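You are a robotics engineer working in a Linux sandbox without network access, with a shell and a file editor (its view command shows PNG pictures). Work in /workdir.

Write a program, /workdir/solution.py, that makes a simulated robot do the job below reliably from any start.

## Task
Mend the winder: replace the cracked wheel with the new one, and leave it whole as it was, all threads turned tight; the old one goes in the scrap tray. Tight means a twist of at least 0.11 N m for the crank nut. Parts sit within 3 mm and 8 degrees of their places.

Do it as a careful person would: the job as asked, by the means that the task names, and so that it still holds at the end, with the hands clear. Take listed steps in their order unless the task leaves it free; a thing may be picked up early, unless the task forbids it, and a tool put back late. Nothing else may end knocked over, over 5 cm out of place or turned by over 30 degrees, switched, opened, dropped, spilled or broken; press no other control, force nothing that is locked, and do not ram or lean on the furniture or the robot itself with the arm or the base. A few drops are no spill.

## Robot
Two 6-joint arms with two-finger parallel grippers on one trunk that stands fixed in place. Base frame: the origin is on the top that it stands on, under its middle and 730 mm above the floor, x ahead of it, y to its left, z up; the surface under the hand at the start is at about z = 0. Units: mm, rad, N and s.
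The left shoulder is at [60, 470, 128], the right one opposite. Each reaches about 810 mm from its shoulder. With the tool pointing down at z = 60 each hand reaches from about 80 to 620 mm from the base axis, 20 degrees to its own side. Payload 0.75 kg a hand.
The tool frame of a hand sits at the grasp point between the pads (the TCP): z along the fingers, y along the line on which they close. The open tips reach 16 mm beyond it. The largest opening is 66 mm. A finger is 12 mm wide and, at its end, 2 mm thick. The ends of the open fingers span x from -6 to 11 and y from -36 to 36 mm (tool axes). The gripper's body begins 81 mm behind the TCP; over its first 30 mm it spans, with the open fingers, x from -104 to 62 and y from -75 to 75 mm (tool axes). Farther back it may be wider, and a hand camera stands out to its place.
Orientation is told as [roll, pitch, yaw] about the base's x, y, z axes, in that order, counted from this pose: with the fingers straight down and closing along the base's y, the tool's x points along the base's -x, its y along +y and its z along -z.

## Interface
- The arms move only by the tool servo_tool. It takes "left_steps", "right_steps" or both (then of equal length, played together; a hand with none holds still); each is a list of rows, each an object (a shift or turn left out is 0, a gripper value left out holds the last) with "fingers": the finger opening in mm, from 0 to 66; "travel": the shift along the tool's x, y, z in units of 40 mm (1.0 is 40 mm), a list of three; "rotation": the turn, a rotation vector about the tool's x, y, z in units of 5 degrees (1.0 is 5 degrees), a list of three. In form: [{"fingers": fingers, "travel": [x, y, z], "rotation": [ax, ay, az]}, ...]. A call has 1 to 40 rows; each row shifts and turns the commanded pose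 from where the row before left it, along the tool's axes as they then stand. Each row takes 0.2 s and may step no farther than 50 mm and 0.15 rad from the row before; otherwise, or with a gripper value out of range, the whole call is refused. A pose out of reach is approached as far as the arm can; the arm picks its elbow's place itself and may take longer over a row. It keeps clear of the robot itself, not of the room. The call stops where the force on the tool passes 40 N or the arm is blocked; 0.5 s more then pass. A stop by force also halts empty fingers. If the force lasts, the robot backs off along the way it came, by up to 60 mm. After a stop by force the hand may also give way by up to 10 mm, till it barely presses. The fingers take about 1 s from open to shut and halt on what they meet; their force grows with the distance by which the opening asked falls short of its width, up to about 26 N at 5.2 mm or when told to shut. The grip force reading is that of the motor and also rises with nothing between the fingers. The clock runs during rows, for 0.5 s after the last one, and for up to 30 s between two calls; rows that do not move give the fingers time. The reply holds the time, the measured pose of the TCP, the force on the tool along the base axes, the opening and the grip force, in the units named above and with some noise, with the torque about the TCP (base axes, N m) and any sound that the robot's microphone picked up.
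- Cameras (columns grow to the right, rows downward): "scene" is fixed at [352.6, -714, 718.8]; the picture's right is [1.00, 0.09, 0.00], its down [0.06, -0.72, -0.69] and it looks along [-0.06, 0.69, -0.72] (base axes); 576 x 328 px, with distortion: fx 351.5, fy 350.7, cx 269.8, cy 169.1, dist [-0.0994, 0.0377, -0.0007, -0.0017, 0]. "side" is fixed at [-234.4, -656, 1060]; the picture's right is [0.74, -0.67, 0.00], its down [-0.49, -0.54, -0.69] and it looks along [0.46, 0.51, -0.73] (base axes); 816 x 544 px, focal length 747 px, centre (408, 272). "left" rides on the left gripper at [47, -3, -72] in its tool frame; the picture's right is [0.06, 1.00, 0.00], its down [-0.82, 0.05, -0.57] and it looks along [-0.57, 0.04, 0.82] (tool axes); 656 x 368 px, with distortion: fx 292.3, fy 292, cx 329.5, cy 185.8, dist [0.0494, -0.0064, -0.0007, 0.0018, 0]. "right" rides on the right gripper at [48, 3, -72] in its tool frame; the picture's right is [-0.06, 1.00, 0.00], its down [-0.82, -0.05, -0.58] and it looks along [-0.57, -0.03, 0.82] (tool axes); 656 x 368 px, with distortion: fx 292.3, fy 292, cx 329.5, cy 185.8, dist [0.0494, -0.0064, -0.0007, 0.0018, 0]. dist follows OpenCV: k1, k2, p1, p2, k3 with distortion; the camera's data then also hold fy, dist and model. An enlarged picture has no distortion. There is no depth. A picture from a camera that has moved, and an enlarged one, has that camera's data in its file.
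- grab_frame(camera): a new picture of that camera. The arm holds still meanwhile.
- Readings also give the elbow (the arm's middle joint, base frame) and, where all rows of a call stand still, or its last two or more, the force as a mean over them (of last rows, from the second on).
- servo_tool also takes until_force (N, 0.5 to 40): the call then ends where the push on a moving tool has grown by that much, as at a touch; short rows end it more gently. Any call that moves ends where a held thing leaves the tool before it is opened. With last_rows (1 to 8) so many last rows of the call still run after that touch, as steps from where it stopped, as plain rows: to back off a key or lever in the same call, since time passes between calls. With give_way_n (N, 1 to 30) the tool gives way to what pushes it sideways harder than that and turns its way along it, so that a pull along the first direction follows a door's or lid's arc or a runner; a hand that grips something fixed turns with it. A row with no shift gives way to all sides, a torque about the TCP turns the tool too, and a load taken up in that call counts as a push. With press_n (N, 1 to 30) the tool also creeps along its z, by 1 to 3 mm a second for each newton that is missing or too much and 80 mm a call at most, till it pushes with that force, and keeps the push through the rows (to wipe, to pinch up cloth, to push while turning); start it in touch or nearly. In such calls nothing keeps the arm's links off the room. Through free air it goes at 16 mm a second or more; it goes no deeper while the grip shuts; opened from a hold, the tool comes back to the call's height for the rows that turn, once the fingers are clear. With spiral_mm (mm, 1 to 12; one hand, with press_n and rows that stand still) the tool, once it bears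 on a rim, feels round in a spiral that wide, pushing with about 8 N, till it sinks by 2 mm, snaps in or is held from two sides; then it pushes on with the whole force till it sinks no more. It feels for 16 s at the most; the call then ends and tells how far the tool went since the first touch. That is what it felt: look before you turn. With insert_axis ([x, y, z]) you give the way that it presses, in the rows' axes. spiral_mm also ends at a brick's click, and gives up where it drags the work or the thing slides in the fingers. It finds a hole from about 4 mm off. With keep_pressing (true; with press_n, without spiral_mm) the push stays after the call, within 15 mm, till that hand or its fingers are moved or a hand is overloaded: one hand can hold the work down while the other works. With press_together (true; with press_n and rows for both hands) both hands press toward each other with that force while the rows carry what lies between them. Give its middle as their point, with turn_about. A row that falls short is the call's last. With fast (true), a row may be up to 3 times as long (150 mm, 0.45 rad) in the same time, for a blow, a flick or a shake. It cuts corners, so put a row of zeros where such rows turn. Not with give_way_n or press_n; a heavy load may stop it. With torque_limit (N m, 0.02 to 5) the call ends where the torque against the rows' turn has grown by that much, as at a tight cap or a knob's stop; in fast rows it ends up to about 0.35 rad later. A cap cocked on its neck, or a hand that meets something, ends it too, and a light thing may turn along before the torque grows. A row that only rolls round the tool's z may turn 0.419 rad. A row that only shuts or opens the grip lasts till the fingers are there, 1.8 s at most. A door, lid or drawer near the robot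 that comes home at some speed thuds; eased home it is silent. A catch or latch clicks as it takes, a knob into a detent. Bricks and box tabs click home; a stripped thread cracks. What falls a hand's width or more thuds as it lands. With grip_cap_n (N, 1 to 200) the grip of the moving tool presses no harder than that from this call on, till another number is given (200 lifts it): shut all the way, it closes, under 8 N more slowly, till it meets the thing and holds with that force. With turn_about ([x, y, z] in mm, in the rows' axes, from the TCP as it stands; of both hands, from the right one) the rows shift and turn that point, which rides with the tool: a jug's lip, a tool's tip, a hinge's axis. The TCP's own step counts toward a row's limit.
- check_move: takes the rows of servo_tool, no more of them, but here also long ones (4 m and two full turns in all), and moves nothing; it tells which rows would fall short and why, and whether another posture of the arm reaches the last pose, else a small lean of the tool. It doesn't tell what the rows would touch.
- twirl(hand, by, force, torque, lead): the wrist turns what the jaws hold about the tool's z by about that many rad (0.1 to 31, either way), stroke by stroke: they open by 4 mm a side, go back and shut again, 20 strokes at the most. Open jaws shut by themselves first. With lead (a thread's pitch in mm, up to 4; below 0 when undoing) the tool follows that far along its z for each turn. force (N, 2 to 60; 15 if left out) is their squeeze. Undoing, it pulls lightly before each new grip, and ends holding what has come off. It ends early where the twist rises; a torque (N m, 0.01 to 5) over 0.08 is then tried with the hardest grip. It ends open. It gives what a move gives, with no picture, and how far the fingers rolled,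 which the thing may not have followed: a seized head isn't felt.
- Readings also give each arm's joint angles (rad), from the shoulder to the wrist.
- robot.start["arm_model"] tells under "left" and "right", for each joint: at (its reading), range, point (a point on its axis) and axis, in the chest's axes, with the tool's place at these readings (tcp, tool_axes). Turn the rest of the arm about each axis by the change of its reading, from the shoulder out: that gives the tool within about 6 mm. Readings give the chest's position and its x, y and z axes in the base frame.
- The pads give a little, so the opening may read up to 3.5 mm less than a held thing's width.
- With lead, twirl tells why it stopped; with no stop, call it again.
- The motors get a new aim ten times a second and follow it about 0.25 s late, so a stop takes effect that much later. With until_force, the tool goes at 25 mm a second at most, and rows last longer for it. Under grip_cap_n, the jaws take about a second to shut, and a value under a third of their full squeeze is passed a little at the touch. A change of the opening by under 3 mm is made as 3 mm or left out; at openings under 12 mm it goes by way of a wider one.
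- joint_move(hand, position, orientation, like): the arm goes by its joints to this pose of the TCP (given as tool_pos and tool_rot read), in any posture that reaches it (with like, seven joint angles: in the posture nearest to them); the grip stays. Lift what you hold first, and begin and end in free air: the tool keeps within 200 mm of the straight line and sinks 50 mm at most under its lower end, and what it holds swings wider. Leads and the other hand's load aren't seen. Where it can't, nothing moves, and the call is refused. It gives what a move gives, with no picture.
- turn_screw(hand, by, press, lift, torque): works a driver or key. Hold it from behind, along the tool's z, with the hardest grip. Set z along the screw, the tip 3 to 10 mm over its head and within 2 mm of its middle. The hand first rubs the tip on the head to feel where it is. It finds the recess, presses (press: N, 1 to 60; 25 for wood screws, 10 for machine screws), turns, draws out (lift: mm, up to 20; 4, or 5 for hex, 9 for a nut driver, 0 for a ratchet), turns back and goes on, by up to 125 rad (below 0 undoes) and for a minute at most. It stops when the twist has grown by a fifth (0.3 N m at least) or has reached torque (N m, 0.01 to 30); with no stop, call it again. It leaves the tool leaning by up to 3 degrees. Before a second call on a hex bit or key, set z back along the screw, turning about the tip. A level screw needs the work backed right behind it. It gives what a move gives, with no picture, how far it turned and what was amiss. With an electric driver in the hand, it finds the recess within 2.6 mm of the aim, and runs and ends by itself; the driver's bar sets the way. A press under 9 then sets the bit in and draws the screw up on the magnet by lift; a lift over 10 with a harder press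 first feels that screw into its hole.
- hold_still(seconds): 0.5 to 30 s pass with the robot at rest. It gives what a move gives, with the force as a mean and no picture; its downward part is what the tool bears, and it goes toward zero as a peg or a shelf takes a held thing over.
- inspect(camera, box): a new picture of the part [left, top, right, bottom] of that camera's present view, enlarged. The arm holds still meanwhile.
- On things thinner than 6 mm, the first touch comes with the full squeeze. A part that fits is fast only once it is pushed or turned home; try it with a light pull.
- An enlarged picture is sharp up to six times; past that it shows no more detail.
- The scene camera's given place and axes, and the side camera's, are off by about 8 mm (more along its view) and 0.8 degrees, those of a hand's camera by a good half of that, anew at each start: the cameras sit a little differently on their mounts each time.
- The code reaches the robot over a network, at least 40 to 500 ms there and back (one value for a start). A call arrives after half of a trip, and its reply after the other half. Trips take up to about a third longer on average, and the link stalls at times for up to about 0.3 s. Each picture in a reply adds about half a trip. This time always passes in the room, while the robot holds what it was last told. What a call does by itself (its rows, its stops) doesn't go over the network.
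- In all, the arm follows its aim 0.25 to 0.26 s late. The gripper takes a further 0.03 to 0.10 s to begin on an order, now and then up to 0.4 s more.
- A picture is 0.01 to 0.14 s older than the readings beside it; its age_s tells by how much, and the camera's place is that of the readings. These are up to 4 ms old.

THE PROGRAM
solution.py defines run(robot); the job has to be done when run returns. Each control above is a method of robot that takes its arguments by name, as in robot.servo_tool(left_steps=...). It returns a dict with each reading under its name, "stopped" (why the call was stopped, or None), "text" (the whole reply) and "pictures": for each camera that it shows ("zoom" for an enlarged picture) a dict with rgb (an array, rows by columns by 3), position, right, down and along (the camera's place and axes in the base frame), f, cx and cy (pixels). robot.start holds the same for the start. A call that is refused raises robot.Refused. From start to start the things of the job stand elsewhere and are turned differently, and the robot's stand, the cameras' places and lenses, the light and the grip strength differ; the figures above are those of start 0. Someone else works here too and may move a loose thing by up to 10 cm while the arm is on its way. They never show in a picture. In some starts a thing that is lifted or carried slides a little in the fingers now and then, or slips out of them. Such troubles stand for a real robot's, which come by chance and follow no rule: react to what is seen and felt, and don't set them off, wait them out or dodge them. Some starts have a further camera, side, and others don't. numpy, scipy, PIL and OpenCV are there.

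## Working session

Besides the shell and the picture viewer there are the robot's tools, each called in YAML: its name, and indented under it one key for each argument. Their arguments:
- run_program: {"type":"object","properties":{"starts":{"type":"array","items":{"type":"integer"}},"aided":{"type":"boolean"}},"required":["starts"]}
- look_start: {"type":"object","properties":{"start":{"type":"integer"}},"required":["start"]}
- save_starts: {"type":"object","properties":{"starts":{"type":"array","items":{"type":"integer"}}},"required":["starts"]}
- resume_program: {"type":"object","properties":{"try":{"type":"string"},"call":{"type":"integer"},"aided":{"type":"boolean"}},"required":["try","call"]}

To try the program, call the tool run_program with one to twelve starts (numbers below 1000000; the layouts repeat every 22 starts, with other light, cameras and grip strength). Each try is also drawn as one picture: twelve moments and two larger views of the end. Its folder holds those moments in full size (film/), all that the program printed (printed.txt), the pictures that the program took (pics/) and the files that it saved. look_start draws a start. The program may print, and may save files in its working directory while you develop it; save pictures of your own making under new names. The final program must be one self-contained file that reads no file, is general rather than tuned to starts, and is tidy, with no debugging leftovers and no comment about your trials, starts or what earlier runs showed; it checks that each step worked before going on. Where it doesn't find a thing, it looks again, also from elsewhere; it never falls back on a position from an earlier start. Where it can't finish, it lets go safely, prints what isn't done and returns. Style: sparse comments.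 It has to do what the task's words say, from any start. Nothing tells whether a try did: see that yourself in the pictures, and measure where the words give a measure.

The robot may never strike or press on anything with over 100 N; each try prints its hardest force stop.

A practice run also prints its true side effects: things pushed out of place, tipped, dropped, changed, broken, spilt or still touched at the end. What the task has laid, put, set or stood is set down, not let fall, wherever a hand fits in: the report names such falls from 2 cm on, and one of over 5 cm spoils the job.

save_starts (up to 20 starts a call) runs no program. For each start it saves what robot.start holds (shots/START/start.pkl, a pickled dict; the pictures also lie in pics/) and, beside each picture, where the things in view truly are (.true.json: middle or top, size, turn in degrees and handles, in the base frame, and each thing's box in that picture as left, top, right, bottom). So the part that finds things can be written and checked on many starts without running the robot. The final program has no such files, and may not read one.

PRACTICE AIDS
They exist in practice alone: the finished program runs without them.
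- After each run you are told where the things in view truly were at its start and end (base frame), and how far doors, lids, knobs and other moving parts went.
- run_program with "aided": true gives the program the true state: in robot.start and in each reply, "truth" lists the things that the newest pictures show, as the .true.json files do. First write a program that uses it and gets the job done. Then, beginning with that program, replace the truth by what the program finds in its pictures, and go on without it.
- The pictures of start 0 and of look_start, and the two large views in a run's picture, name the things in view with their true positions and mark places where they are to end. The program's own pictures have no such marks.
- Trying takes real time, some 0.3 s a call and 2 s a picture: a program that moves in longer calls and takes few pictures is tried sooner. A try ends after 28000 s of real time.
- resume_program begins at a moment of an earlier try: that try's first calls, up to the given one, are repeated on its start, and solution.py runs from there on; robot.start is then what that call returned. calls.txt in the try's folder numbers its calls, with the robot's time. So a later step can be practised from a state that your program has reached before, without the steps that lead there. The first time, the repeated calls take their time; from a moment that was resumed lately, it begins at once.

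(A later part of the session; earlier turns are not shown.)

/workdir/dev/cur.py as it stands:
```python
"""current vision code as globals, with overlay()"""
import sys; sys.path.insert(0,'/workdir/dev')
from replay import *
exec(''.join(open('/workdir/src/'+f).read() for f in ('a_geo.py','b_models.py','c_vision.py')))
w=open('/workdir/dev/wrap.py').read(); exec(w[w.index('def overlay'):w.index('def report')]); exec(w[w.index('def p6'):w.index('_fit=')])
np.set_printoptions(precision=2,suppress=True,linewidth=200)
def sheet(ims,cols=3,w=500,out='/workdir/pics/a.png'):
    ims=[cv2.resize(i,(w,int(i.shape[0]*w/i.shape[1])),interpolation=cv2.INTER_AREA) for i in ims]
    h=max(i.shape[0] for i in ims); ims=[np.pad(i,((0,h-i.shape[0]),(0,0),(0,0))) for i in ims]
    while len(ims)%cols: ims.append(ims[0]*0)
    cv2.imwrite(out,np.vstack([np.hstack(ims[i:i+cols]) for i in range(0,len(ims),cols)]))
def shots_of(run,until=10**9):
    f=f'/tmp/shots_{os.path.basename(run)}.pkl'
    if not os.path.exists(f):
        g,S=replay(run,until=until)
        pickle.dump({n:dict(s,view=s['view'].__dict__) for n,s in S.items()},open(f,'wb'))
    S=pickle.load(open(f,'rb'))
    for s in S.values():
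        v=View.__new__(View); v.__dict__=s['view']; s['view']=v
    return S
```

```bash
cd /workdir && cat src/f_work.py
```

```text
# ---------------------------------------------------------------- looking, moving and handling

ALL_ROUND = np.radians(np.arange(-180, 180, 10))


def leeway(T, across=4):
    """How far a part that is thought to lie like this may differ."""
    on_level_ground = tilt(T) < 0.015 and T[2, 3] < TRAY_FLOOR + 3
    return spread(across, 1, 0.004, 0.1) if on_level_ground else spread(across, 4, 0.08, 0.1)


def levelled(T):
    return flat(*T[:3, 3], heading(T)) if tilt(T) < 0.06 else T


def backed_off(tool):
    return raised(tool @ pose((0, 0, -30)), 20)


def winder_patterns(wheel):
    plate = slab(65, -175, 75, 35)
    faces = {"yellow": [(42, 80, hue_of("yellow", "wood"), disc(50, 75))], None: [],
             "white": [(42, 80, lambda tones: brightness(tones) + off_board(tones), disc(50, 65))]}
    return [(26, 190, hue_of("plate", "yellow", "red"), plate), (26, 190, off_board, plate)] + faces[wheel]


class Workplace:
    def __init__(self, robot):
        self.robot = robot
        self.left, self.right = self.arms = [Arm(robot, "left"), Arm(robot, "right")]
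        self.board = Thing("board", board_model())
        self.winder = Thing("winder", winder_model("yellow"), winder_patterns("yellow"), ALL_ROUND)
        self.tray = Thing("tray", tray_model(), [(34, 150, blueness, slab(81, -81, 81, 0))],
                          np.radians(np.arange(-45, 45, 5)))
        self.nut, self.crank = make_nut(), make_crank()
        self.old_wheel = make_wheel("cracked wheel", "yellow", [(12, 76, hue_of("yellow"), disc(50, 75))])
        self.new_wheel = make_wheel("new wheel", "white", [(12, 76, brightness, disc(50, 75)),
                                                           (10, 60, darkness, rim(50, 57)),
                                                           (8, 80, off_board, disc(50, 80, 10))])
        self.world = World(self.arms, [self.board, self.winder, self.tray, self.nut, self.crank,
                                       self.old_wheel, self.new_wheel])
        self.mounted = [self.old_wheel, self.crank, self.nut]
        self.active = self.stray = None

    # ------------------------------------------------------------ places and ways

    def on_winder(self, x=0, y=0, z=0, yaw=0):
        return flat(*self.winder.pose[:2, 3], 0, heading(self.winder.pose)) @ flat(x, y, z, yaw)

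    def over_axle(self, z, yaw, x=0, y=0):
        return self.on_winder(x, y) @ tool_pose((0, 0, z), yaw)

    def off_axle(self, T):
        return np.linalg.norm(T[:2, 3] - self.winder.pose[:2, 3])

    def passes_over(self, arm, poses):
        """Whether the hand and its load are well above all that stands under them."""
        tops = np.vstack([apply(T, model.corners()) for model, T in self.world.placed()])
        hand = hand_points(arm.gap)
        if arm.held:
            hand = np.vstack([hand, apply(arm.grip, arm.held.sole[::3])])
        points = np.vstack([apply(T, hand) for T in poses])
        tops = tops[tops[:, 2] + 12 > points[:, 2].min()]
        return points[:, 2].min() > 68 and not ((cdist(points[:, :2], tops[:, :2]) < 28)
                                                & (points[:, 2:] < tops[:, 2] + 12)).any()

    def clear_of(self, arm, T):
        """The pose, raised over what stands there and made reachable."""
        for rise in range(0, 300, 8):
            above = arm.eased(raised(T, rise))
            if self.passes_over(arm, [above]):
                break
        return above

    def move(self, arm, goal):
        """Up, across at the least safe height, and down."""
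        here, way = arm.tool(), []
        if np.linalg.norm(here[:2, 3] - goal[:2, 3]) > 10 or np.linalg.norm(between(here, goal)[3:]) > 0.3:
            for height in range(88, 300, 8):
                ends = [T if T[2, 3] > height - 3 else arm.eased(raised(T, height - T[2, 3])) for T in (here, goal)]
                if self.passes_over(arm, ends[:1] + arm.way(*ends, 20)):
                    break
            way = [T for T in ends if T is not here and T is not goal]
        arm.glide(*way, goal, pace=22 if arm.held else 35)

    def rest(self, arm):
        self.move(arm, tool_pose((125, 290 * arm.side, 105), -QUARTER * arm.side))

    def travel(self, arm, goal):
        """One arm works at a time; the other waits at its own side."""
        if self.active not in (None, arm):
            self.rest(self.active)
        self.active = arm
        self.move(arm, goal)

    # ------------------------------------------------------------ looking

    def look(self, arm, thing, **options):
        view = arm.close_up(thing.corners()) if thing in (self.nut, self.crank) else arm.picture()
        return self.world.observe(arm, view, thing, **options)

    def winder_bears(self, wheel):
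        self.winder.model, self.winder.patterns = winder_model(wheel), winder_patterns(wheel)

    def winder_moved(self, before):
        for part in self.mounted:
            if part.pose is not None:
                part.pose = self.winder.pose @ inv(before) @ part.pose

    def look_at_winder(self, arm, slide=2.0):
        before, view = self.winder.pose, arm.picture()
        for doubt in (slide, 8):
            self.world.loosen(self.winder, spread(doubt, 0, 0, doubt / 100))
            if self.world.observe(arm, view, self.winder, 4 + 2 * doubt):
                return self.winder_moved(before)
        raise Trouble("the winder is not where it stood")

    def sees_grip(self, arm, turn_doubt=0.03):
        for doubt in (1, 3):
            view = arm.close_up(apply(arm.tool() @ arm.grip, arm.held.model.corners()))
            if self.world.observe_held(arm, view, spread(1.5, 1.5, 0.04, turn_doubt) * doubt ** 2, 3.5 * doubt):
                return True
        return False

    def check_grip(self, arm, turn_doubt=0.03):
        if not self.sees_grip(arm, turn_doubt):
            raise Trouble(f"the {arm.held.name} is not held as it should be")

    def views(self, arm, thing, height, aside=(0, 0)):
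        """Pictures round the thing's last place and then all over the arm's side of the table."""
        if arm.gap < 60:
            arm.fingers(66)
        spots = [thing.pose[:2, 3] + aside + shift for shift in ((0, 0), (0, 90), (0, -90), (-90, 0), (60, 0))]
        for x, y in spots + list(grid([210, 360], np.array([0, 150, 300]) * arm.side)):
            spot = min(x, self.winder.pose[0, 3] + 70), y + 35 * arm.side
            goal = self.clear_of(arm, tool_pose((*spot, height), -QUARTER * arm.side))
            if arm.strain(goal) > 30 or spot[1] * arm.side < -120:
                continue
            self.travel(arm, goal)
            yield arm.picture(), (x, y)
        raise Trouble(f"the {thing.name} was not found")

    def likely_places(self, arm, view, thing, centre, yaws):
        places = match_patterns([(view, arm.camera())], thing.patterns, centre, 170, yaws)
        say('candidates', np.round(places, 2).tolist())  # dev
        return [place[1:] for place in places if place[0] > 0.25]

    def find_winder(self, arm, doubt):
        winder, before = self.winder, self.winder.pose
        self.world.loosen(winder, spread(doubt, 0, 0, doubt / 200))
        for view, centre in self.views(arm, winder, 220, (0, 50 * (arm.side - 1))):
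            near, far = [], []
            for x, y, yaw in self.likely_places(arm, view, winder, centre, heading(before) + winder.yaws):
                place = flat(x, y, before[2, 3], yaw)
                shift = between(before, place)
                (near if np.hypot(*shift[:2]) < 50 and abs(shift[5]) < 0.25 else far).append(place)
            if self.world.observe(arm, view, winder, 22, 0.7, near, 80):
                return self.winder_moved(before)
            for place in far + near:
                self.world.put(winder, place, spread(20, 0.01, 1e-4, 0.12))
                if self.world.observe(arm, view, winder, 22, 0.7, fewest=80):
                    return self.winder_moved(before)
            winder.pose = before

    def find_tray(self, arm):
        for view, centre in self.views(arm, self.tray, 185):
            for x, y, yaw in self.likely_places(arm, view, self.tray, centre, self.tray.yaws):
                self.tray.pose = flat(x, y, BOARD_TOP, yaw)
                return

    def wheel_sightings(self, arm, view, wheel, centre):
        """For each place where the wheel's pattern is seen, the ways in which it may lie there."""
        eye = arm.camera()[:3, 3]
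        for *seen, _ in self.likely_places(arm, view, wheel, centre, wheel.yaws):
            z = 0
            for _ in range(3):
                spot = seen + (eye[:2] - seen) * z / (eye[2] - 12)
                z = np.median(surface(self.world.placed(wheel), wheel.sole[:, :2] + spot))
            lying = self.world.resting(wheel, *spot, 0)
            on_axle = [self.on_winder(z=wheel.seat)] * int(self.off_axle(lying) < 25)
            yield [(0, T) for T in on_axle + [lying] + [flat(*spot, z)] * int(tilt(lying) > 0.01)]

    def small_sightings(self, arm, view, part, centre):
        """For each place where the part's colours show, the ways in which it may lie there."""
        to_camera, gains = inv(arm.camera()), colour_gains(view, self.world.scene(arm, part))
        ground = Relief(self.world.placed(part), centre)
        spots = centre + grid(*[np.arange(-170, 171, 5)] * 2)
        spots = np.c_[spots, ground.under(spots)]
        spots = spots[(spots[:, 0] > 60) & (spots[:, 0] < self.winder.pose[0, 3] + 125) & (spots[:, 2] <= STUD_TOP)]
        unexplained = np.max([np.maximum(gains[c], 0) for c in np.unique(part.stance.skin[2])], 0)
        pixels = np.clip(view.project(apply(to_camera, spots + [0, 0, 10])), -9, 9999)
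        strength = sample(cv2.GaussianBlur(unexplained, (0, 0), 10), pixels[None])[0]
        for _ in range(3):
            if strength.max() < 0.05:
                return
            peak = spots[strength.argmax()]
            strength[np.linalg.norm(spots[:, :2] - peak[:2], axis=1) < 1.2 * part.span], guesses = 0, []
            for index, stance in enumerate(part.stances):
                def score(places):
                    seen = colour_score(view, gains, stance.skin, to_camera @ ground.lay(stance.skin[0], places))
                    return seen * np.square(apply(to_camera, peak)).sum() - 0.2 * np.hypot(*places[:, 3:].T)

                best = search(score, [*peak[:2], 0, 0, 0], [part.span] * 2 + [np.pi, 0.4, 0.4], [6, 6, 0.25, 0.15, 0.15])
                T = ground.lay(stance.skin[0], best)[0]
                under = ground.under(apply(T, stance.sole))
                guesses.append((score(best)[0], T if np.ptp(under) > 1 else flat(*T[:2, 3], under[0], heading(T)), index))
            best = max(guess[0] for guess in guesses)
            say('sighting', [(float(round(s, 2)), i, p6(T)) for s, T, i in guesses if s > best - 0.1])  # dev
            if best > 0.12:
                yield [(index, T) for s, T, index in guesses if s > best - 0.1]

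    def recognise(self, arm, part, guesses, across, view=None):
        """Fit a loose part, starting from the guess (stance, pose) that suits the picture best."""
        if part is self.nut:
            guesses = guesses + [(2 - index, T @ flat(yaw=np.pi)) for index, T in guesses]
        if part in (self.nut, self.crank):
            view = arm.close_up(np.vstack([apply(T, part.stances[index].model.corners()) for index, T in guesses]))
        view, scene = view or arm.picture(), self.world.scene(arm, part)

        def merit(guess):
            index, T = guess
            fit = best_fit(view, part.stances[index].model, inv(arm.camera()) @ T, leeway(T, across), scene, 9)
            say('   guess', index, p6(T), fit.count, round(fit.share, 2))  # dev
            return fit.share * min(fit.count, 50)

        last = part.toppled, part.pose
        index, T = max(guesses, key=merit) if len(guesses) > 1 else guesses[0]
        part.lie(index)
        self.world.put(part, T, leeway(T, across))
        if not self.world.observe(arm, view, part, 9, 0.6, fewest=40):
            part.lie(last[0])
            part.pose = last[1]
            return False
        if part is self.nut and is_reversed(view, inv(arm.camera()) @ part.pose @ part.stance.frame):
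            part.lie(2 - index)
            self.world.put(part, part.pose @ flat(yaw=np.pi), leeway(part.pose, 2))
        return True

    def find_part(self, arm, part):
        sightings = self.wheel_sightings if part.patterns else self.small_sightings
        for view, centre in self.views(arm, part, 175):
            if any(self.recognise(arm, part, guesses, 8, view) for guesses in sightings(arm, view, part, centre)):
                return

    # ------------------------------------------------------------ handling

    def awkwardness(self, arm, thing, hold, place=None):
        """Near zero for a hold that leaves the hand room and does not strain the arm."""
        T, points = (thing.pose if place is None else place) @ hold, hand_points(thing.width + 16)
        margin = np.where(points[:, 2] < -70, 25, 10)
        crowding = np.maximum(margin - self.world.room(apply(T, points), thing), 0).sum()
        return crowding + arm.strain(T) + arm.strain(raised(T, 55)) + 10 * tilt(hold)

    def best_hold(self, arm, thing, yaw, holds):
        def cost(hold):
            return self.awkwardness(arm, thing, hold) + abs(arm.unpack(thing.pose @ hold)[3] - yaw)

        if thing.toppled:
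            righting = min(thing.righting_holds(), key=cost)
            if cost(righting) < 35:
                return righting
        return min(holds or thing.holds(), key=cost)

    def pick(self, arm, thing, yaw, holds=None, orient=None):
        """Take a part, with the hand near this yaw, looking at it again until it is right under the hand."""
        for _ in range(5):
            above = backed_off(levelled(thing.pose) @ self.best_hold(arm, thing, yaw, holds))
            arm.fingers(thing.width + 16)
            self.travel(arm, above)
            seen = self.recognise(arm, thing, [(thing.toppled, thing.pose)], 4)
            if not seen:
                self.find_part(arm, thing)
            if thing.toppled and thing is not self.stray:
                self.stray = thing
                raise Trouble(f"the {thing.name} has toppled")
            if seen and orient:
                orient(arm)
            hold = self.best_hold(arm, thing, arm.unpack(above)[3], holds)
            goal = levelled(thing.pose) @ hold
            shift = between(above, backed_off(goal))
            if seen and np.linalg.norm(shift[:3]) < 12 and np.linalg.norm(shift[3:]) < 0.8:
                break
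        else:
            raise Trouble(f"the {thing.name} does not keep still")
        arm.settle(raised(goal, 18), 1.5, 3)
        arm.settle(goal, 1, 1)
        say('pick', between(goal, arm.tool()))  # dev
        arm.fingers(0)
        if abs(arm.gap - thing.width + 1.5) > 4:
            raise Trouble(f"the fingers missed the {thing.name}")
        self.carry(arm, thing, inv(arm.tool()) @ levelled(thing.pose))
        self.lift(arm)
        if tilt(hold) > RIGHTING_LEAN - 0.1:
            arm.grip = arm.grip @ thing.tip_back(hold)

    def carry(self, arm, thing, grip):
        arm.held, arm.grip, arm.held_width, thing.pose = thing, grip, thing.width, None
        arm.grip[1, 3] = 0
        arm.lag_cov[1:3, 0, 0] += 0.003 ** 2
        if thing in self.mounted:
            self.mounted.remove(thing)

    def lift(self, arm):
        """Straight up, and slowly, until the load is off the stud or the ground."""
        load = arm.tool() @ arm.grip
        rise = 20
        if self.off_axle(load) < 15:
            rise = STUD_TOP + 12 - load[2, 3]
            self.world.loosen(self.winder, spread(2, 0, 0, 0.02))
        if rise > 0:
            arm.glide(raised(arm.tool(), rise), pace=4.5, learn=False)

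    def let_go(self, arm):
        thing, arm.held = arm.held, None
        self.world.put(thing, levelled(arm.tool() @ arm.grip), spread(2, 2, 0.03, 0.05))
        arm.fingers(arm.held_width + 13)
        arm.lag_cov[1:3, 0, 0] += 0.003 ** 2
        arm.glide(raised(arm.tool(), 50), pace=12)

    def height_over(self, arm, seat):
        return (arm.tool() @ arm.grip)[2, 3] - seat[2, 3]

    def set_down(self, arm, place):
        """Where the grip cannot be seen, the load is lowered by feel from higher up."""
        self.travel(arm, raised(place @ inv(arm.grip), 35))
        heights = [-1.5, -4] if tilt(arm.grip) < 0.55 and self.sees_grip(arm) else np.arange(16, -9, -3.5)
        goal = place @ inv(arm.grip)
        arm.settle(raised(goal, max(heights[0] + 6, 8)), 3, 2.5)
        for wanted in heights:
            arm.glide(raised(goal, wanted), pace=3, learn=False)
            height = self.height_over(arm, place)
            say('set down', p6(arm.tool() @ arm.grip), wanted, round(height, 1), arm.push())  # dev
            if height < 1 or (height > wanted + 1.5 and arm.push() > 5):
                break
        thing = arm.held
        self.let_go(arm)
        thing.pose = self.world.resting(thing, *thing.pose[:2, 3], heading(thing.pose))

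    def park(self, arm, spots, other_arm=None):
        """Set the load down at the best of these spots: roomy, level, near the winder and easy to take up again."""
        thing, hold, tool = arm.held, inv(arm.grip), arm.tool()
        later = thing.righting_holds() if thing.toppled else [thing.hold(QUARTER) if thing is self.crank else hold]
        holds = [hold, max(later, key=lambda each: each[:3, 1] @ hold[:3, 1])]

        def heights(place):
            return surface(self.world.placed(), apply(place, thing.sole)[:, :2])

        def costs(place):
            yield 0.02 * self.off_axle(place) + 0.3 * abs(arm.unpack(place @ hold)[3] - arm.unpack(tool)[3])
            for each in holds:
                yield 5 * max(abs(arm.wrist(place @ each)[0]) - 2.3, 0) + arm.strain(place @ each) / 2
            if other_arm:
                yield 0.3 * other_arm.strain(tool_pose(place[:3, 3] + [0, 0, 30], 0))
            ground = apply(raised(place, 10), thing.sole)
            room = self.world.room(ground, self.board).min()
            yield 0.3 * max(35 - room, 0) + 4 * max(10 - room, 0) + max(16 - self.world.room(ground).min(), 0)
            under = heights(place)
            yield 2 * np.ptp(under)
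            for each in holds:
                yield self.awkwardness(arm, thing, each, raised(place, under.max())) / 2

        best = cheapest([flat(*spot, 0, heading(tool @ arm.grip) + yaw) for spot in spots for yaw in ANY_TURN], costs)
        self.set_down(arm, raised(best, heights(best).max()))

    def put_aside(self, arm):
        spots = grid(range(110, 250, 15), range(150, 330, 20)) * [1, arm.side]
        if arm.held.toppled or tilt(arm.grip) > 0.55:
            spots = grid(range(110, 420, 25), range(130, 420, 25)) * [1, arm.side]
        self.park(arm, spots[np.linalg.norm(spots - arm.shoulder[:2], axis=1) > 175])

    def slip_on(self, arm, seat, entry, play):
        """Lower the held part onto its seat; where it catches, lift it and try a little to the side."""
        for shift in np.vstack([np.zeros((2, 2)), ring(play, 5)[0], ring(2 * play, 6)[0]]):
            goal = seat @ flat(*shift) @ inv(arm.grip)
            arm.settle(raised(goal, entry + 3), play / 2, 1.5, arm.grip[:3, 3])
            height, pushes = self.height_over(arm, seat), 0
            for _ in range(15):
                wanted = max(height - (5 if entry - height < 10 else 9), -1.5)
                pushes += wanted < -1
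                arm.glide(raised(goal, wanted), pace=2, learn=False)
                height = self.height_over(arm, seat)
                say('slip', p6(inv(seat) @ arm.tool() @ arm.grip), 'wanted', round(wanted, 1), arm.reply[arm.name + '_force'])  # dev
                if height < 0 or pushes > 1 or (height > wanted + 1.5 and arm.push() > 4):
                    break
            if height < 2.5:
                return
            arm.glide(raised(goal, height + 5), learn=False)
            entry = height
            self.check_grip(arm, 0.002 if arm.held is not self.crank else 0.03)
        raise Trouble(f"the {arm.held.name} does not go on")
```

```bash
cd /workdir && cat src/g_job.py; cat dev/drops.py; cat dev/wrap.py
```

```text
# ---------------------------------------------------------------- the job

PITCH = 1.0
STROKE = 5.0
NUT_HOLD = 20
WANTED_TWIST, LEAST_TWIST = 0.19, 0.14


class Job(Workplace):
    def __init__(self, robot):
        super().__init__(robot)
        self.nut_arm = None
        self.calibrated = []
        self.scrapped = self.tight = self.straight = False

    def steps_left(self):
        on, stripped = self.mounted, self.old_wheel not in self.mounted
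        steps = [("find the winder", self.survey, bool(self.calibrated)),
                 ("get back the part that fell", self.retrieve, self.stray is None),
                 ("take the nut off", self.undo_nut, stripped or self.nut not in on),
                 ("take the crank off", self.take_off_crank, stripped or self.crank not in on),
                 ("take the cracked wheel off", self.take_old_wheel, stripped),
                 ("put the cracked wheel in the tray", self.scrap_wheel, self.scrapped),
                 ("fit the new wheel", self.fit_wheel, self.new_wheel in on),
                 ("fit the crank", self.fit_crank, stripped and self.crank in on),
                 ("start the nut on its thread", self.start_nut, stripped and self.nut in on),
                 ("tighten the nut", self.tighten_nut, self.tight),
                 ("set the crank as it stood", self.finish_crank, self.straight)]
        return [(name, step) for name, step, done in steps if not done]

    # ------------------------------------------------------------ finding one's bearings

    def survey(self):
        scene = View(self.robot.start["pictures"]["scene"])
        views = [(scene, scene.told)]
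        for arm in self.arms:
            arm.lens.hide_fingers(arm.mount, arm.gap)
            views.append((arm.lens, arm.lens.told))
        for thing, z, half in ((self.winder, 0, 250), (self.tray, BOARD_TOP, 450), (self.new_wheel, BOARD_TOP, 450)):
            _, x, y, yaw = match_patterns(views, thing.patterns, (340, 50), half, thing.yaws, 5, 1)[0]
            say('start', thing.name, _, x, y, yaw)  # dev
            self.world.put(thing, flat(x, y, z, yaw), spread(20, 0.01, 1e-4, 0.12))
        self.dress()
        for arm in self.arms:
            self.rest(arm)
            arm.find_mount()
        self.nut_arm = min(self.arms, key=lambda arm: arm.stretch(self.over_axle(90, 0)))
        self.calibrate(self.nut_arm)
        self.dress()

    def dress(self):
        self.world.put(self.board, self.on_winder(), spread(0, 0, 0, 0))
        self.crank.pose, self.nut.pose = self.on_winder(z=CRANK_SEAT), self.on_winder(z=NUT_SEAT)

    def calibrate(self, arm):
        """Look at the winder from two sides."""
        if arm not in self.calibrated:
            self.find_winder(arm, 2)
            arm.glide(arm.eased(self.over_axle(160, 0, x=-25)))
            self.look_at_winder(arm, 0)
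            self.calibrated.append(arm)

    def mount(self, thing):
        self.mounted.append(thing)
        if thing is self.new_wheel:
            self.winder_bears("white")
            thing.pose = None

    def is_seated(self, arm, thing):
        """Look whether the part that was just let go of sits down on the axle."""
        self.world.put(thing, thing.pose, spread(2, 4, 0.04, 0.1))
        if self.look(arm, thing, least=0.45):
            return self.off_axle(thing.pose) < 8 and thing.pose[2, 3] < thing.seat + 3 and tilt(thing.pose) < 0.1
        return False

    # ------------------------------------------------------------ the nut

    def nut_grip(self, arm, T, roll):
        """The tool on the axis of a nut at T, with the wrist at this roll."""
        return tool_pose(T[:3, 3] + [0, 0, NUT_HOLD], arm.bearing(T) + roll)

    def reach_for_nut(self, arm, roll):
        arm.fingers(34)
        self.travel(arm, arm.eased(self.over_axle(135, -QUARTER * arm.side)))
        self.look_at_winder(arm)
        height = self.nut.pose[2, 3]
        self.world.put(self.nut, self.on_winder(z=height), spread(0.5, 0.3 + 0.5 * (height > 70), 0.002, 0.002))
        arm.glide(self.over_axle(height + NUT_HOLD + 19, -QUARTER * arm.side))
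        arm.roll(roll - arm.rolled())
        arm.settle(raised(self.nut_grip(arm, self.nut.pose, roll), 14), 1.5, 3)
        arm.settle(raised(self.nut_grip(arm, self.nut.pose, roll), 1.5), 1.5, 2)

    def regrip_nut(self, arm, roll):
        arm.roll(roll - arm.rolled(), opening=32)
        self.world.loosen(self.nut, spread(1.5, 0.3, 0, 0))
        if not (self.look(arm, self.nut, reach=2.5) or self.look(arm, self.nut, reach=6)):
            self.stray = self.nut
            raise Trouble("the nut is not on the stud")
        arm.settle(self.nut_grip(arm, self.nut.pose, roll), 1.1, 2.2)
        say('grip', p6(inv(self.nut.pose) @ arm.tool()))  # dev
        arm.fingers(18)
        if abs(arm.gap - 24.5) > 3:
            raise Trouble("the fingers missed the nut")

    def turn_nut(self, arm, angle):
        rise = PITCH * angle / (2 * np.pi)
        arm.roll(angle, rise)
        self.nut.pose = raised(self.nut.pose, rise)

    def nut_is_free(self, arm):
        before = arm.tool()
        for pull in (2.5, 4):
            start = arm.tool()
            arm.glide(raised(start, pull), learn=False)
            say('pull', round(arm.tool()[2, 3] - start[2, 3], 1), arm.reply[arm.name + '_force'])  # dev
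            if arm.tool()[2, 3] - start[2, 3] < pull / 2 and arm.push() < -5:
                arm.glide(before, learn=False)
                return False
        return True

    def carry_nut(self, arm, depth):
        self.carry(arm, self.nut, pose((0, 0, depth), DOWN))
        arm.fingers(0)

    def leave_nut(self, arm, height):
        arm.held = None
        self.world.put(self.nut, self.on_winder(z=height), spread(1, 0.4, 0.002, 0.002))
        self.mount(self.nut)

    def undo_nut(self):
        arm = self.nut_arm
        self.reach_for_nut(arm, -STROKE / 2)
        for _ in range(14):
            self.regrip_nut(arm, -STROKE / 2)
            self.turn_nut(arm, STROKE)
            depth = (inv(arm.tool()) @ self.nut.pose)[2, 3]
            if self.nut.pose[2, 3] > THREAD_END - 0.35 and self.nut_is_free(arm):
                break
        else:
            raise Trouble("the nut does not come off")
        self.carry_nut(arm, depth)
        self.lift(arm)
        self.put_aside(arm)

    def start_nut(self):
        arm, nut = self.nut_arm, self.nut
        yaw = -QUARTER * arm.side
        self.pick(arm, nut, yaw, nut.holds([0]))
        self.travel(arm, arm.eased(self.over_axle(125, yaw, x=-20)))
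        self.look_at_winder(arm)
        arm.glide(self.over_axle(106, yaw))
        arm.roll(STROKE / 2 - arm.rolled())
        self.check_grip(arm, 0.002)
        if tilt(arm.grip) > 0.08 or arm.grip[2, 3] > 26:
            raise Trouble("the nut is askew in the fingers")
        arm.grip = pose(arm.grip[:3, 3], DOWN)
        for _ in range(3):
            seat = self.on_winder(z=THREAD_END)
            self.slip_on(arm, flat(*seat[:3, 3], arm.bearing(seat) + STROKE / 2), STUD_TOP - THREAD_END, 1.2)
            if np.hypot(*arm.grip[:2, 3]) > 1.5:
                self.leave_nut(arm, THREAD_END)
                self.regrip_nut(arm, STROKE / 2)
                self.carry_nut(arm, (inv(arm.tool()) @ nut.pose)[2, 3])
                arm.glide(raised(arm.tool(), -1.5), learn=False)
            arm.roll(-STROKE, -PITCH * STROKE / (2 * np.pi))
            if not self.nut_is_free(arm):
                return self.leave_nut(arm, THREAD_END - 0.8)
            arm.roll(STROKE)
            self.check_grip(arm, 0.002)
        raise Trouble("the thread does not take")

    def steady_twist(self, arm):
        readings = [arm.twist_felt()]
        for _ in range(2):
            arm.servo([{}])
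            readings.append(arm.twist_felt())
        return np.mean(readings)

    def creep_tight(self, arm, friction):
        """Turn on in small steps for the rest of the stroke; gives the greatest twist that was borne."""
        best, loaded, small_steps = 0, 0, 2
        while arm.rolled() > -STROKE / 2 and best < WANTED_TWIST and loaded < 1.2:
            step, gap = 0.07 if small_steps > 0 else 0.22, arm.gap
            self.turn_nut(arm, -step)
            twist = arm.twist_felt() - friction
            if twist > LEAST_TWIST:
                twist = self.steady_twist(arm) - friction
            best, loaded = max(best, twist), loaded + step * (best > 0.08)
            small_steps = 6 if twist > 0.06 or abs(arm.gap - gap) > 0.25 else small_steps - 1
            say('twist', round(arm.rolled(), 2), round(twist, 3), arm.gap)  # dev
        return best

    def tighten_nut(self):
        arm = self.nut_arm
        if self.active is not arm or self.off_axle(arm.tool()) > 8 or arm.tool()[2, 3] > THREAD_END + NUT_HOLD + 5:
            self.reach_for_nut(arm, STROKE / 2)
        idle, borne = [], [0]
        for _ in range(14):
            self.regrip_nut(arm, STROKE / 2)
            free_run = (self.nut.pose[2, 3] - NUT_SEAT - 0.45) / PITCH * 2 * np.pi
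            if free_run > 0.5:
                self.turn_nut(arm, -min(free_run, STROKE))
                idle.append(arm.twist_felt())
            if free_run < STROKE - 0.5:
                borne.append(self.creep_tight(arm, np.median(idle) if idle else 0.07))
                if borne[-1] > WANTED_TWIST or min(borne[-2:]) > LEAST_TWIST:
                    break
        else:
            self.stray = self.nut
            raise Trouble("the nut does not get tight")
        say('friction', np.round(idle, 2))  # dev
        arm.roll(-arm.rolled(), opening=32)
        self.world.loosen(self.nut, spread(1.5, 0.5, 0, 0))
        if not self.look(arm, self.nut, reach=3) or self.nut.pose[2, 3] > NUT_SEAT + 1.5:
            raise Trouble("the nut is not down on the crank")
        self.tight = True
        arm.glide(arm.eased(raised(arm.tool(), 50)), pace=12)

    # ------------------------------------------------------------ crank and wheels

    def lean_at_axle(self, thing):
        """The lean with which the left hand, its camera toward the spindle, works at the axle."""
        return min(np.arange(0, 0.4, 0.03), key=lambda lean: lean + max(
            self.left.stretch(self.on_winder(z=STUD_TOP + 5) @ thing.hold(QUARTER, lean)), EASY_REACH))

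    def crank_turn(self, arm):
        """How far the crank stands turned on the axle."""
        arm.fingers(66)
        self.travel(arm, arm.eased(self.over_axle(180, 0, x=-20)))
        self.look_at_winder(arm)
        seat = self.on_winder(z=CRANK_SEAT)
        self.world.put(self.crank, seat, spread(1, 1, 0.01, 3))
        view = arm.close_up(apply(seat, grid([-62, 62], [-62, 62], [0, 30])))
        places = [seat @ flat(yaw=yaw) for yaw in sorted(ALL_ROUND, key=abs)]
        if not self.world.observe(arm, view, self.crank, 6, 0.55, places):
            raise Trouble("the crank cannot be made out on the axle")
        return between(seat, self.crank.pose)[5]

    def straighten_crank(self, tolerance):
        """It turns freely with its wheel; lead it back by the handle, which has play between the fingers."""
        arm = self.left
        for _ in range(4):
            turned = self.crank_turn(self.active)
            if abs(turned) < tolerance:
                return
            if self.active is not arm:
                turned = self.crank_turn(arm)
            way = [self.on_winder(yaw=yaw) @ tool_pose((0, HANDLE, 112), -QUARTER)
                   for yaw in np.linspace(turned, -0.025 * np.sign(turned), int(abs(turned) / 0.12) + 2)]
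            arm.fingers(36)
            self.travel(arm, arm.eased(raised(way[0], 25)))
            arm.settle(arm.eased(way[0]), 2, 3)
            arm.fingers(20)
            arm.glide(*map(arm.eased, way[1:]), pace=7, learn=False)
            arm.settle(arm.eased(way[-1]), 1, 3)
            arm.fingers(36)
            arm.glide(arm.eased(raised(arm.tool(), 30)), pace=12)
        raise Trouble("the crank does not stay as it stood")

    def finish_crank(self):
        self.straighten_crank(0.07)
        self.straight = True

    def take_off_crank(self):
        arm, crank = self.left, self.crank
        self.calibrate(arm)
        self.straighten_crank(0.15)
        hold = crank.hold(QUARTER, self.lean_at_axle(crank))
        self.pick(arm, crank, QUARTER, [hold])
        self.put_aside(arm)

    def take_old_wheel(self):
        """Get it into the right hand, which alone reaches the tray; if need be, the left one sets it down in between."""
        wheel = self.old_wheel
        if wheel in self.mounted:
            self.winder_bears(None)
            wheel.pose = self.on_winder(z=WHEEL_SEAT)
        if wheel.pose[1, 3] > 20 and min(self.awkwardness(self.right, wheel, hold) for hold in wheel.holds()) > 20:
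            self.pick(self.left, wheel, QUARTER if wheel in self.mounted else -QUARTER)
            self.park(self.left, grid(np.arange(180, 230, 4), [-20, 0, 20]), self.right)
        if wheel in self.mounted:
            self.calibrate(self.right)
        self.find_tray(self.right)
        if wheel not in self.mounted:
            self.find_part(self.right, wheel)
        self.pick(self.right, wheel, 0)

    def check_tray(self, arm, yaw):
        """Look past the held wheel, from over the tray and from beside it, until the tray is where it is thought to be."""
        tray = self.tray
        for _ in range(4):
            views = []
            for shift in ((0, 0), (-55, -55)):
                self.travel(arm, flat(*(tray.pose[:2, 3] + shift), TRAY_FLOOR + 50, yaw) @ inv(arm.grip))
                view = arm.picture()
                view.hide(apply(inv(arm.camera_mount()) @ arm.grip, np.c_[ring(57, 24)[0], np.full(24, 8)]))
                views.append((view, arm.camera()))
            near, far = [match_patterns(views, tray.patterns, tray.pose[:2, 3], reach, tray.yaws)[0] for reach in (12, 160)]
            say('tray', np.round(near, 3), np.round(far, 3), p6(tray.pose))  # dev
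            if far[0] < 0.04:
                break
            score, x, y, turned = near if near[0] > far[0] - 0.025 else far
            tray.pose = flat(x, y, BOARD_TOP, turned)
            if score == near[0]:
                return
        raise Trouble("the tray is not where it stood")

    def scrap_wheel(self):
        arm, wheel = self.right, self.old_wheel
        if arm.held is None:
            self.take_old_wheel()
        yaw = heading(tool_pose((0, 0, 0), 0) @ arm.grip)
        for y in (-60, -240):
            spot = self.on_winder(-130, y)[:2, 3]
            if arm.tool()[1, 3] > spot[1] + 30:
                self.travel(arm, self.clear_of(arm, flat(*spot, 0, yaw) @ inv(arm.grip)))
        self.check_tray(arm, yaw)
        self.set_down(arm, flat(*self.tray.pose[:2, 3], TRAY_FLOOR, yaw))
        self.world.put(wheel, wheel.pose, spread(4, 3, 0.04, 0.1))
        if not (self.look(arm, wheel, reach=8) and wheel.pose[2, 3] < TRAY_FLOOR + 6 and tilt(wheel.pose) < 0.1):
            self.stray = wheel
            raise Trouble("the cracked wheel does not lie flat in the tray")
        self.scrapped = True

    def boss_turn(self, arm, wheel):
        view = arm.close_up(apply(wheel, grid([-16, 16], [-16, 16], [38])))
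        if self.new_wheel.pose is not None:
            self.world.observe(arm, view, self.new_wheel, 3, 0.4)
            wheel = self.new_wheel.pose
        yaw, clarity = boss_yaw(view, inv(arm.camera()) @ wheel)
        say('boss', np.degrees(yaw), clarity)  # dev
        if clarity < 1.3:
            raise Trouble("the wheel's square boss cannot be made out")
        return yaw

    def square_up(self, arm):
        """Turn the new wheel's frame to its square boss."""
        yaw = self.boss_turn(arm, self.new_wheel.pose)
        self.new_wheel.pose = self.new_wheel.pose @ flat(yaw=yaw)

    def fit_wheel(self):
        arm, wheel = self.left, self.new_wheel
        self.find_part(arm, wheel)
        lean = self.lean_at_axle(wheel)
        self.pick(arm, wheel, QUARTER / 2, [wheel.hold(k * QUARTER, lean) for k in range(4)], self.square_up)
        arm.grip = arm.grip @ flat(yaw=QUARTER * round((-QUARTER - heading(pose(R=DOWN) @ arm.grip)) / QUARTER))
        self.travel(arm, self.clear_of(arm, self.on_winder(-100, 0, STUD_TOP + 12) @ inv(arm.grip)))
        self.look_at_winder(arm, 3)
        arm.glide(self.on_winder(z=STUD_TOP + 12) @ inv(arm.grip), pace=18)
        self.check_grip(arm, 0.002)
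        self.slip_on(arm, self.on_winder(z=WHEEL_SEAT), STUD_TOP - WHEEL_SEAT, 1.2)
        self.let_go(arm)
        if not self.is_seated(arm, wheel):
            self.stray = wheel
            raise Trouble("the new wheel is not down on its seat")
        self.mount(wheel)

    def fit_crank(self):
        arm, crank = self.left, self.crank
        self.travel(arm, self.on_winder(z=WHEEL_SEAT + 50) @ self.new_wheel.hold(QUARTER, self.lean_at_axle(crank)))
        self.look_at_winder(arm, 3)
        boss = wrap(self.boss_turn(arm, self.on_winder(z=WHEEL_SEAT)) + 0.5, QUARTER) - 0.5
        self.pick(arm, crank, QUARTER, [crank.hold(QUARTER, self.lean_at_axle(crank))])
        self.travel(arm, self.on_winder(0, 25, STUD_TOP + 15) @ inv(arm.grip))
        self.look_at_winder(arm)
        self.check_grip(arm)
        seat = self.on_winder(z=CRANK_SEAT, yaw=boss)
        arm.glide(raised(seat, STUD_TOP + 8 - CRANK_SEAT) @ inv(arm.grip))
        arm.settle(raised(seat, STUD_TOP + 5 - CRANK_SEAT) @ inv(arm.grip), 2, 3)
        self.slip_on(arm, seat, BOSS_TOP - CRANK_SEAT, 0.8)
        if abs(boss) > 0.03:
            arm.glide(self.on_winder(z=CRANK_SEAT + 1) @ inv(arm.grip), learn=False)
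        self.let_go(arm)
        if not self.is_seated(arm, crank) or abs(between(self.on_winder(), crank.pose)[5]) > 0.1:
            self.stray = crank
            raise Trouble("the crank does not sit on the boss as it did")
        self.mount(crank)

    # ------------------------------------------------------------ mishaps

    def let_go_safely(self):
        """Put down what is held and bring the hand up."""
        arm = self.active
        if arm is None:
            return
        if arm.holds():
            try:
                self.lift(arm)
                self.put_aside(arm)
            except Trouble:
                if arm.holds():
                    raise
        if arm.held:
            self.stray, arm.held = arm.held, None
            fall = arm.tool() @ arm.grip
            self.stray.pose = flat(*fall[:2, 3], 0, heading(fall))
        elif arm.gap < 45:
            arm.fingers(arm.gap + 9)
        arm.glide(self.clear_of(arm, arm.tool()), pace=12)

    def recover(self):
        self.let_go_safely()
        if self.active in self.calibrated and not self.stray:
            self.find_winder(self.active, 8)

    def retrieve(self):
        """Find the part that fell; move it if it is in the way, and stand it up if it has toppled."""
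        arm, thing = self.active, self.stray
        if thing in self.mounted:
            self.mounted.remove(thing)
        self.find_part(arm, thing)
        lies_free = (tilt(thing.pose) < 0.12 and thing.pose[2, 3] < BOARD_TOP + 2.5
                     and self.world.room(apply(raised(thing.pose, 24), thing.sole), thing).min() > 15)
        if thing is self.nut and not thing.toppled and self.off_axle(thing.pose) < 5:
            self.mount(thing)
        elif thing in (self.nut, self.crank) or not lies_free:
            for _ in range(5):
                self.pick(arm, thing, -QUARTER * arm.side)
                self.put_aside(arm)
                if not thing.toppled:
                    break
            else:
                raise Trouble(f"the {thing.name} does not stand up")
        self.stray = None

    def work(self):
        failures = Counter()
        while self.steps_left() and max(failures.values(), default=0) < 8:
            name, step = self.steps_left()[0]
            say('=====', name)  # dev
            try:
                step()
            except (Trouble, self.robot.Refused) as trouble:
                print(f"Could not {name} at this go: {trouble}.")
                failures[name] += 1
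                try:
                    self.recover()
                except (Trouble, self.robot.Refused) as trouble:
                    print(f"Could not recover: {trouble}.")
        try:
            self.let_go_safely()
            for arm in self.arms:
                self.rest(arm)
        except (Trouble, self.robot.Refused) as trouble:
            print(f"Could not bring the hands to rest: {trouble}.")
        left = [name for name, _ in self.steps_left()]
        print("Not done: " + "; ".join(left) + "." if left else "The winder is mended.")


def run(robot):
    Job(robot).work()
import random
def truth(job, part):
    r = job.robot.grab_frame(camera='scene')
    for t in r.get('truth', []):
        if t.get('name') == {'nut': 'crank nut'}.get(part.name, part.name): return {k: t[k] for k in ('centre', 'yaw', 'tilt')}
def drops(job, count):
    rng = random.Random(int(abs(job.robot.start['left_tool_pos'][0]) * 10) + job.robot.n)
    arm = job.left
    for i in range(count):
        part = [job.nut, job.crank][i % 2]
        arm = job.nut_arm if part is job.nut else job.left
        try:
            job.pick(arm, part, -QUARTER * arm.side, [part.hold(QUARTER)] if part is job.crank else part.holds([0]))
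            spot = job.on_winder(rng.uniform(-150, -20), rng.uniform(20, 170) if arm is job.left else rng.uniform(-60, 60))[:2, 3]
            yaw = arm.bearing(flat(*spot)) + rng.uniform(-2, 2)
            a, l = rng.uniform(0, 6.28), rng.uniform(0.3, 0.75)
            for _ in range(40):
                goal = job.clear_of(arm, tool_pose((*spot, rng.uniform(90, 120)), yaw, (l * np.cos(a), l * np.sin(a))))
                if arm.strain(goal) < 5: break
                a += 0.7
            job.travel(arm, goal)
            arm.held = None
            arm.fingers(60); arm.servo([{}] * 6)
            job.stray = part; fall = arm.tool() @ arm.grip; part.pose = flat(*fall[:2, 3], 0, heading(fall))
        except Trouble as e:
            print('SETUP TROUBLE', e); job.recover()
            if not job.stray: continue
        part = job.stray
        print('DROPPED', i, part.name, truth(job, part))
        for k in range(3):
            try: job.retrieve(); break
            except (Trouble, job.robot.Refused) as e:
                print('TROUBLE', e)
                try: job.recover()
                except (Trouble, job.robot.Refused) as e: print('TROUBLE in recover', e)
        print('RETRIEVED' if job.stray is None else 'LOST', part.name, part.toppled, part.pose is not None and p6(part.pose), truth(job, part))
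        if job.stray: break
def _run(robot):
    job = Job(robot)
    while job.crank in job.mounted or job.stray or any(a.held for a in job.arms):
        try: job.steps_left()[0][1]()
        except Trouble as e: print('TROUBLE', e); job.recover()
    drops(job, 8)
def resumed(job):
    drops(job, 8)


# ---------------------------------------------------------------- development wrapper
import pickle, os, time, traceback, zlib, base64
np.set_printoptions(precision=2, suppress=True, linewidth=200)
class Rec:
    def __init__(s, robot): s.r=robot; s.start=robot.start; s.Refused=robot.Refused; s.log=[]; s.n=0; s.clock=0
    def __getattr__(s, name):
        def call(**k):
            try: r=getattr(s.r,name)(**k)
            except s.Refused as e:
                s.log.append((name,k,{'refused':str(e)})); print('   refused',name,str(e)[:300]); raise
            s.n+=1; s.clock=r.get('clock',s.clock)
            keep=dict(r)
            if 'pictures' in r: keep['pictures']={c:dict(p,rgb=cv2.imencode('.png',p['rgb'])[1].ravel()) for c,p in r['pictures'].items()}
            s.log.append((name,k,keep))
            extra=[l for l in r['text'].split('\n') if not l.startswith(('left_','right_','chest','clock','left joints','right joints','truth','taken')) and 'times; it has' not in l and l.strip()]
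            if extra or r.get('stopped'): print(f'   [{s.n}] {name} >',r.get('stopped'),' | '.join(extra)[:300])
            return r
        return call
REC=None; STATE=None
import builtins
LOG=[]
def print(*a):
    LOG.append(' '.join(map(str,a)))
    if not LOG[-1].startswith(('[','   ')): builtins.print(f'[{REC.n if REC else 0}]',*a)
def say(*a): print(f'[{REC.n} {REC.clock:.0f}s]',*a)
def p6(T):
    if T[2,2]<0: T=T@pose(R=DOWN)
    return f'{T[:3,3].round(1)} yaw {np.degrees(heading(T)):.1f} tip {np.degrees(T[:2,2]).round(1)}'
_fit=fit_edges; FITS=[]
def fit_edges(view,model,expected,cov,others=(),start=None,reach=5):
    f=_fit(view,model,expected,cov,others,start,reach)
    FITS.append((REC.n,view,model,f,others,expected)); del FITS[:-40]
    return f
def overlay(view,model,T,others,sc=1.5):
    im=cv2.resize(view.rgb[...,::-1].astype(np.uint8),None,fx=sc,fy=sc,interpolation=cv2.INTER_CUBIC)
    rows,px,n,c=visible_edges(view,model,T,others)
    if len(rows):
        off,ok=seek_edges(view,px,n,c,3)
        P=lambda x:tuple((((x+.5)*sc-.5)*16).round().astype(int).tolist())
        for u,m,o,k in zip(px,n,off,ok):
            t=m[::-1]*[2,-2]
            cv2.line(im,P(u-t),P(u+t),(0,255,0) if k and abs(o)<1.3+view.focal[0]/1500 else (255,0,255) if k else (255,100,0),2,cv2.LINE_AA,4)
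    return im
def report(tag,f):
    for n,view,model,g,others,exp in FITS[::-1]:
        if g is f:
            d=between(exp,f.pose); sd=np.sqrt(np.diag(f.cov))
            say(f'see {tag}: n {f.count} share {f.share:.2f} d {d[:3].round(1)} {np.degrees(d[3:]).round(1)} sd {sd[:3].round(1)} {np.degrees(sd[3:]).round(1)}')
            os.makedirs('ov',exist_ok=True); cv2.imwrite(f'ov/{n:03d}_{tag.replace(" ","_")}.jpg',overlay(view,model,f.pose,others)); return
def restore(robot):
    S=pickle.loads(zlib.decompress(base64.b64decode(STATE)))
    live=robot.start; robot.start=S['start']; job=Job(robot); robot.start=live
    items={x.name:x for x in job.arms+job.world.things}
    def back(v):
        if isinstance(v,tuple) and len(v)==2 and isinstance(v[0],str) and v[0]=='@': return items.get(v[1])
        if isinstance(v,dict): return {back(k):back(x) for k,x in v.items()}
        if isinstance(v,(list,tuple)): return type(v)(back(x) for x in v)
        return v
    for name,d in S['items'].items():
        if name in items: items[name].__dict__.update(back(d))
    job.__dict__.update(back(S['job']))
    for t in job.world.things:
        if isinstance(t,Part): t.lie(t.toppled)
    old=S['slots']; names=[n for n in old if n in items]
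    io=np.concatenate([np.arange(old[n].start,old[n].stop) for n in names]); inew=np.concatenate([np.arange(job.world.slot[items[n]].start,job.world.slot[items[n]].stop) for n in names])
    job.world.cov[np.ix_(inew,inew)]=S['cov'][np.ix_(io,io)]
    job.world.last_posture={a:a.q for a in job.arms}
    robot.n=S['n']
    job.winder_bears("white" if job.new_wheel in job.mounted else "yellow" if job.old_wheel in job.mounted and job.old_wheel.pose is None else None)
    return job
_run=run
def run(robot):
    global REC
    REC=Rec(robot); first=dict(REC.start); t0=time.process_time()
    try:
        if STATE: resumed(restore(REC))
        else: _run(REC)
    except Exception: print(traceback.format_exc())
    finally:
        say('cpu',round(time.process_time()-t0))
        open('log.txt','w').write('\n'.join(LOG)+'\n')
        pickle.dump((first,REC.log),open('rec.pkl','wb'))
```

```bash
cd /workdir && sed -n 150,205p runs/037_start137/calls.txt | cut -c1-220; awk '/^\[15[0-9] |^\[1[6-9][0-9] /' runs/037_start137/log.txt | cut -c1-230
```

```text
150 298.0 s grab_frame
151 299.5 s servo_tool
152 302.8 s servo_tool
153 302.9 s inspect
154 305.2 s servo_tool
155 306.7 s servo_tool
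156 307.7 s servo_tool
157 309.4 s servo_tool
158 311.2 s servo_tool
159 313.5 s servo_tool
160 314.3 s joint_move
161 315.4 s servo_tool
162 315.5 s grab_frame
163 317.6 s servo_tool
164 323.1 s servo_tool
165 323.2 s grab_frame
166 325.1 s inspect
167 327.2 s servo_tool
168 329.0 s servo_tool
169 329.1 s inspect
170 331.2 s servo_tool
171 332.7 s servo_tool
172 334.3 s servo_tool
173 335.8 s servo_tool
174 338.2 s servo_tool
175 339.9 s servo_tool
176 341.5 s servo_tool
177 341.6 s grab_frame
178 343.5 s inspect
179 345.3 s servo_tool
180 347.2 s servo_tool
181 347.3 s inspect
182 349.2 s servo_tool
183 350.6 s servo_tool
184 352.1 s servo_tool
185 353.5 s servo_tool
186 355.9 s servo_tool
187 357.6 s servo_tool
188 359.2 s servo_tool
189 359.4 s grab_frame
190 361.2 s inspect
191 363.1 s servo_tool
192 365.1 s servo_tool
193 365.2 s inspect
194 367.1 s servo_tool
195 368.5 s servo_tool
196 370.0 s servo_tool
197 371.4 s servo_tool
198 373.9 s servo_tool
199 374.0 s grab_frame
[153 303s] see crank: n 100 share 0.84 d [ 0.   3.7 -0.1] [-0.   0.1  0. ] sd [0.1 0.1 0.4] [0.3 0.3 0.1]
[153 303s]     crank [157.5 209.9   0. ] yaw -32.7 tip [0. 0.] | tool [159.5 212.6  69. ] yaw 57.7 tip [-0.1  0.1]
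[154 305s] settled in 1 [1.1 0.  0.5] [-3.  0. -5.]
[156 308s] settled in 2 [ 0.2 -0.6  0.2] [-3.  2.  4.]
[156 308s] pick [-0.32  0.45  0.22 -0.   -0.    0.  ]
[165 323s] sighting [(0.4, 3, '[194.8 182.7   0. ] yaw -17.0 tip [0. 0.]')]
[166 323s] see crank: n 81 share 0.82 d [-0.7  8.6 -1.8] [-0.  -0.1 -5.7] sd [0.1 0.2 0.6] [0.2 0.1 0.2]
[166 323s]     crank [196.2 190.5  -0.8] yaw -22.4 tip [-0.   0.1] | tool [217.3 170.6 179. ] yaw -89.9 tip [-0.2  0.3]
[169 329s] see crank: n 117 share 0.98 d [-0.4 -1.   1.1] [-0.2 -0.  -0.1] sd [0.1 0.2 0.2] [0.2 0.1 0.2]
[169 329s]     crank [195.6 190.3  -0.3] yaw -22.5 tip [0.  0.1] | tool [194.2 185.8  71.9] yaw -112.4 tip [-0.1 -0.2]
[170 331s] settled in 1 [-0.6  0.9  0. ] [-3.  1. -2.]
[171 333s] settled in 1 [-0.6  0.6  0.1] [-3.  1. -1.]
[171 333s] pick [-0.4   0.77  0.12  0.    0.   -0.  ]
[177 342s] sighting [(0.56, 3, '[197.8 187.2   0. ] yaw -23.2 tip [0. 0.]')]
[178 342s] see crank: n 71 share 0.99 d [-3.2  2.5 -1.2] [0.  0.2 0.2] sd [0.2 0.4 0.8] [0.2 0.2 0.3]
[178 342s]     crank [196.4 190.2  -0.4] yaw -23.0 tip [0.1 0. ] | tool [196.4 225.5 176.3] yaw -90.1 tip [-0.3  0.5]
[181 347s] see crank: n 116 share 0.97 d [ 0.6 -0.5  0.4] [-0.2 -0.1  0.5] sd [0.1 0.2 0.2] [0.2 0.1 0.2]
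[181 347s]     crank [196.5 189.9  -0.4] yaw -22.5 tip [0.  0.1] | tool [195.  186.5  71.3] yaw -113.1 tip [-0.   0.1]
[182 349s] settled in 1 [-0.   0.5  0.3] [ 3.  0. -6.]
[183 351s] settled in 1 [-0.2  0.4  0.4] [-4. -3. -3.]
[183 351s] pick [-0.29  0.35  0.4   0.    0.   -0.  ]
[189 359s] sighting [(0.57, 3, '[198.7 186.2   0. ] yaw -24.8 tip [0. 0.]')]
[190 359s] see crank: n 71 share 0.99 d [-3.7  2.9 -0.7] [0.  0.1 2.3] sd [0.2 0.4 0.8] [0.2 0.2 0.3]
[190 359s]     crank [196.9 189.9  -0.2] yaw -22.5 tip [0.1 0. ] | tool [196.9 225.3 175.1] yaw -90.2 tip [-0.  0.]
[193 365s] see crank: n 116 share 0.97 d [ 0.5 -0.4  0.2] [-0.1 -0.   0.5] sd [0.1 0.2 0.2] [0.2 0.1 0.2]
[193 365s]     crank [197.1 189.7  -0.3] yaw -22.1 tip [0.1 0.1] | tool [195.1 185.8  71.2] yaw -112.4 tip [ 0.1 -0.1]
[194 367s] settled in 1 [-0.2  1.1  0.1] [-0.  1.  1.]
[195 368s] settled in 1 [0.2 0.4 0.8] [-0.  1.  1.]
[195 368s] pick [-0.41 -0.06  0.78 -0.    0.    0.  ]
[199 374s] cpu 38
```

```bash
cd /workdir && ls runs/037_start137/ov | tail -20; cat dev/all.py; cat dev/r1.py; cat build.sh
```

```text
055_nut.jpg
063_held_nut.jpg
070_winder.jpg
071_crank.jpg
074_crank.jpg
086_crank.jpg
089_crank.jpg
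095_held_crank.jpg
102_nut.jpg
115_nut.jpg
118_nut.jpg
125_held_nut.jpg
132_nut.jpg
153_crank.jpg
166_crank.jpg
169_crank.jpg
178_crank.jpg
181_crank.jpg
190_crank.jpg
193_crank.jpg
"""the whole current program as globals, with the dev helpers"""
import sys; sys.path.insert(0,'/workdir/dev')
from replay import *
import glob
exec(''.join(open(f).read() for f in sorted(glob.glob('/workdir/src/[a-g]_*.py'))))
w=open('/workdir/dev/wrap.py').read(); exec(w[w.index('def overlay'):w.index('def report')]); exec(w[w.index('def p6'):w.index('_fit=')])
w=open('/workdir/dev/cur.py').read(); exec(w[w.index('np.set_print'):])
def say(*a): pass
def report(*a): pass
class Still:
    def __init__(s,n=0): s.start=pickle.load(open(f'/workdir/shots/{n}/start.pkl','rb'))
def resumed(job):
    job.retrieve()
    say('crank', p6(job.crank.pose))
#!/bin/bash
# build.sh [final | resumed-script]
cd /workdir
if [ "$1" = final ]; then cat src/[a-g]_*.py | grep -v '# dev$' > solution.py
elif [ -n "$1" ]; then cat src/[a-g]_*.py dev/wrap.py dev/state.py $1 > solution.py
else cat src/[a-g]_*.py dev/wrap.py > solution.py; fi
python3 -m py_compile solution.py && wc -l solution.py
```

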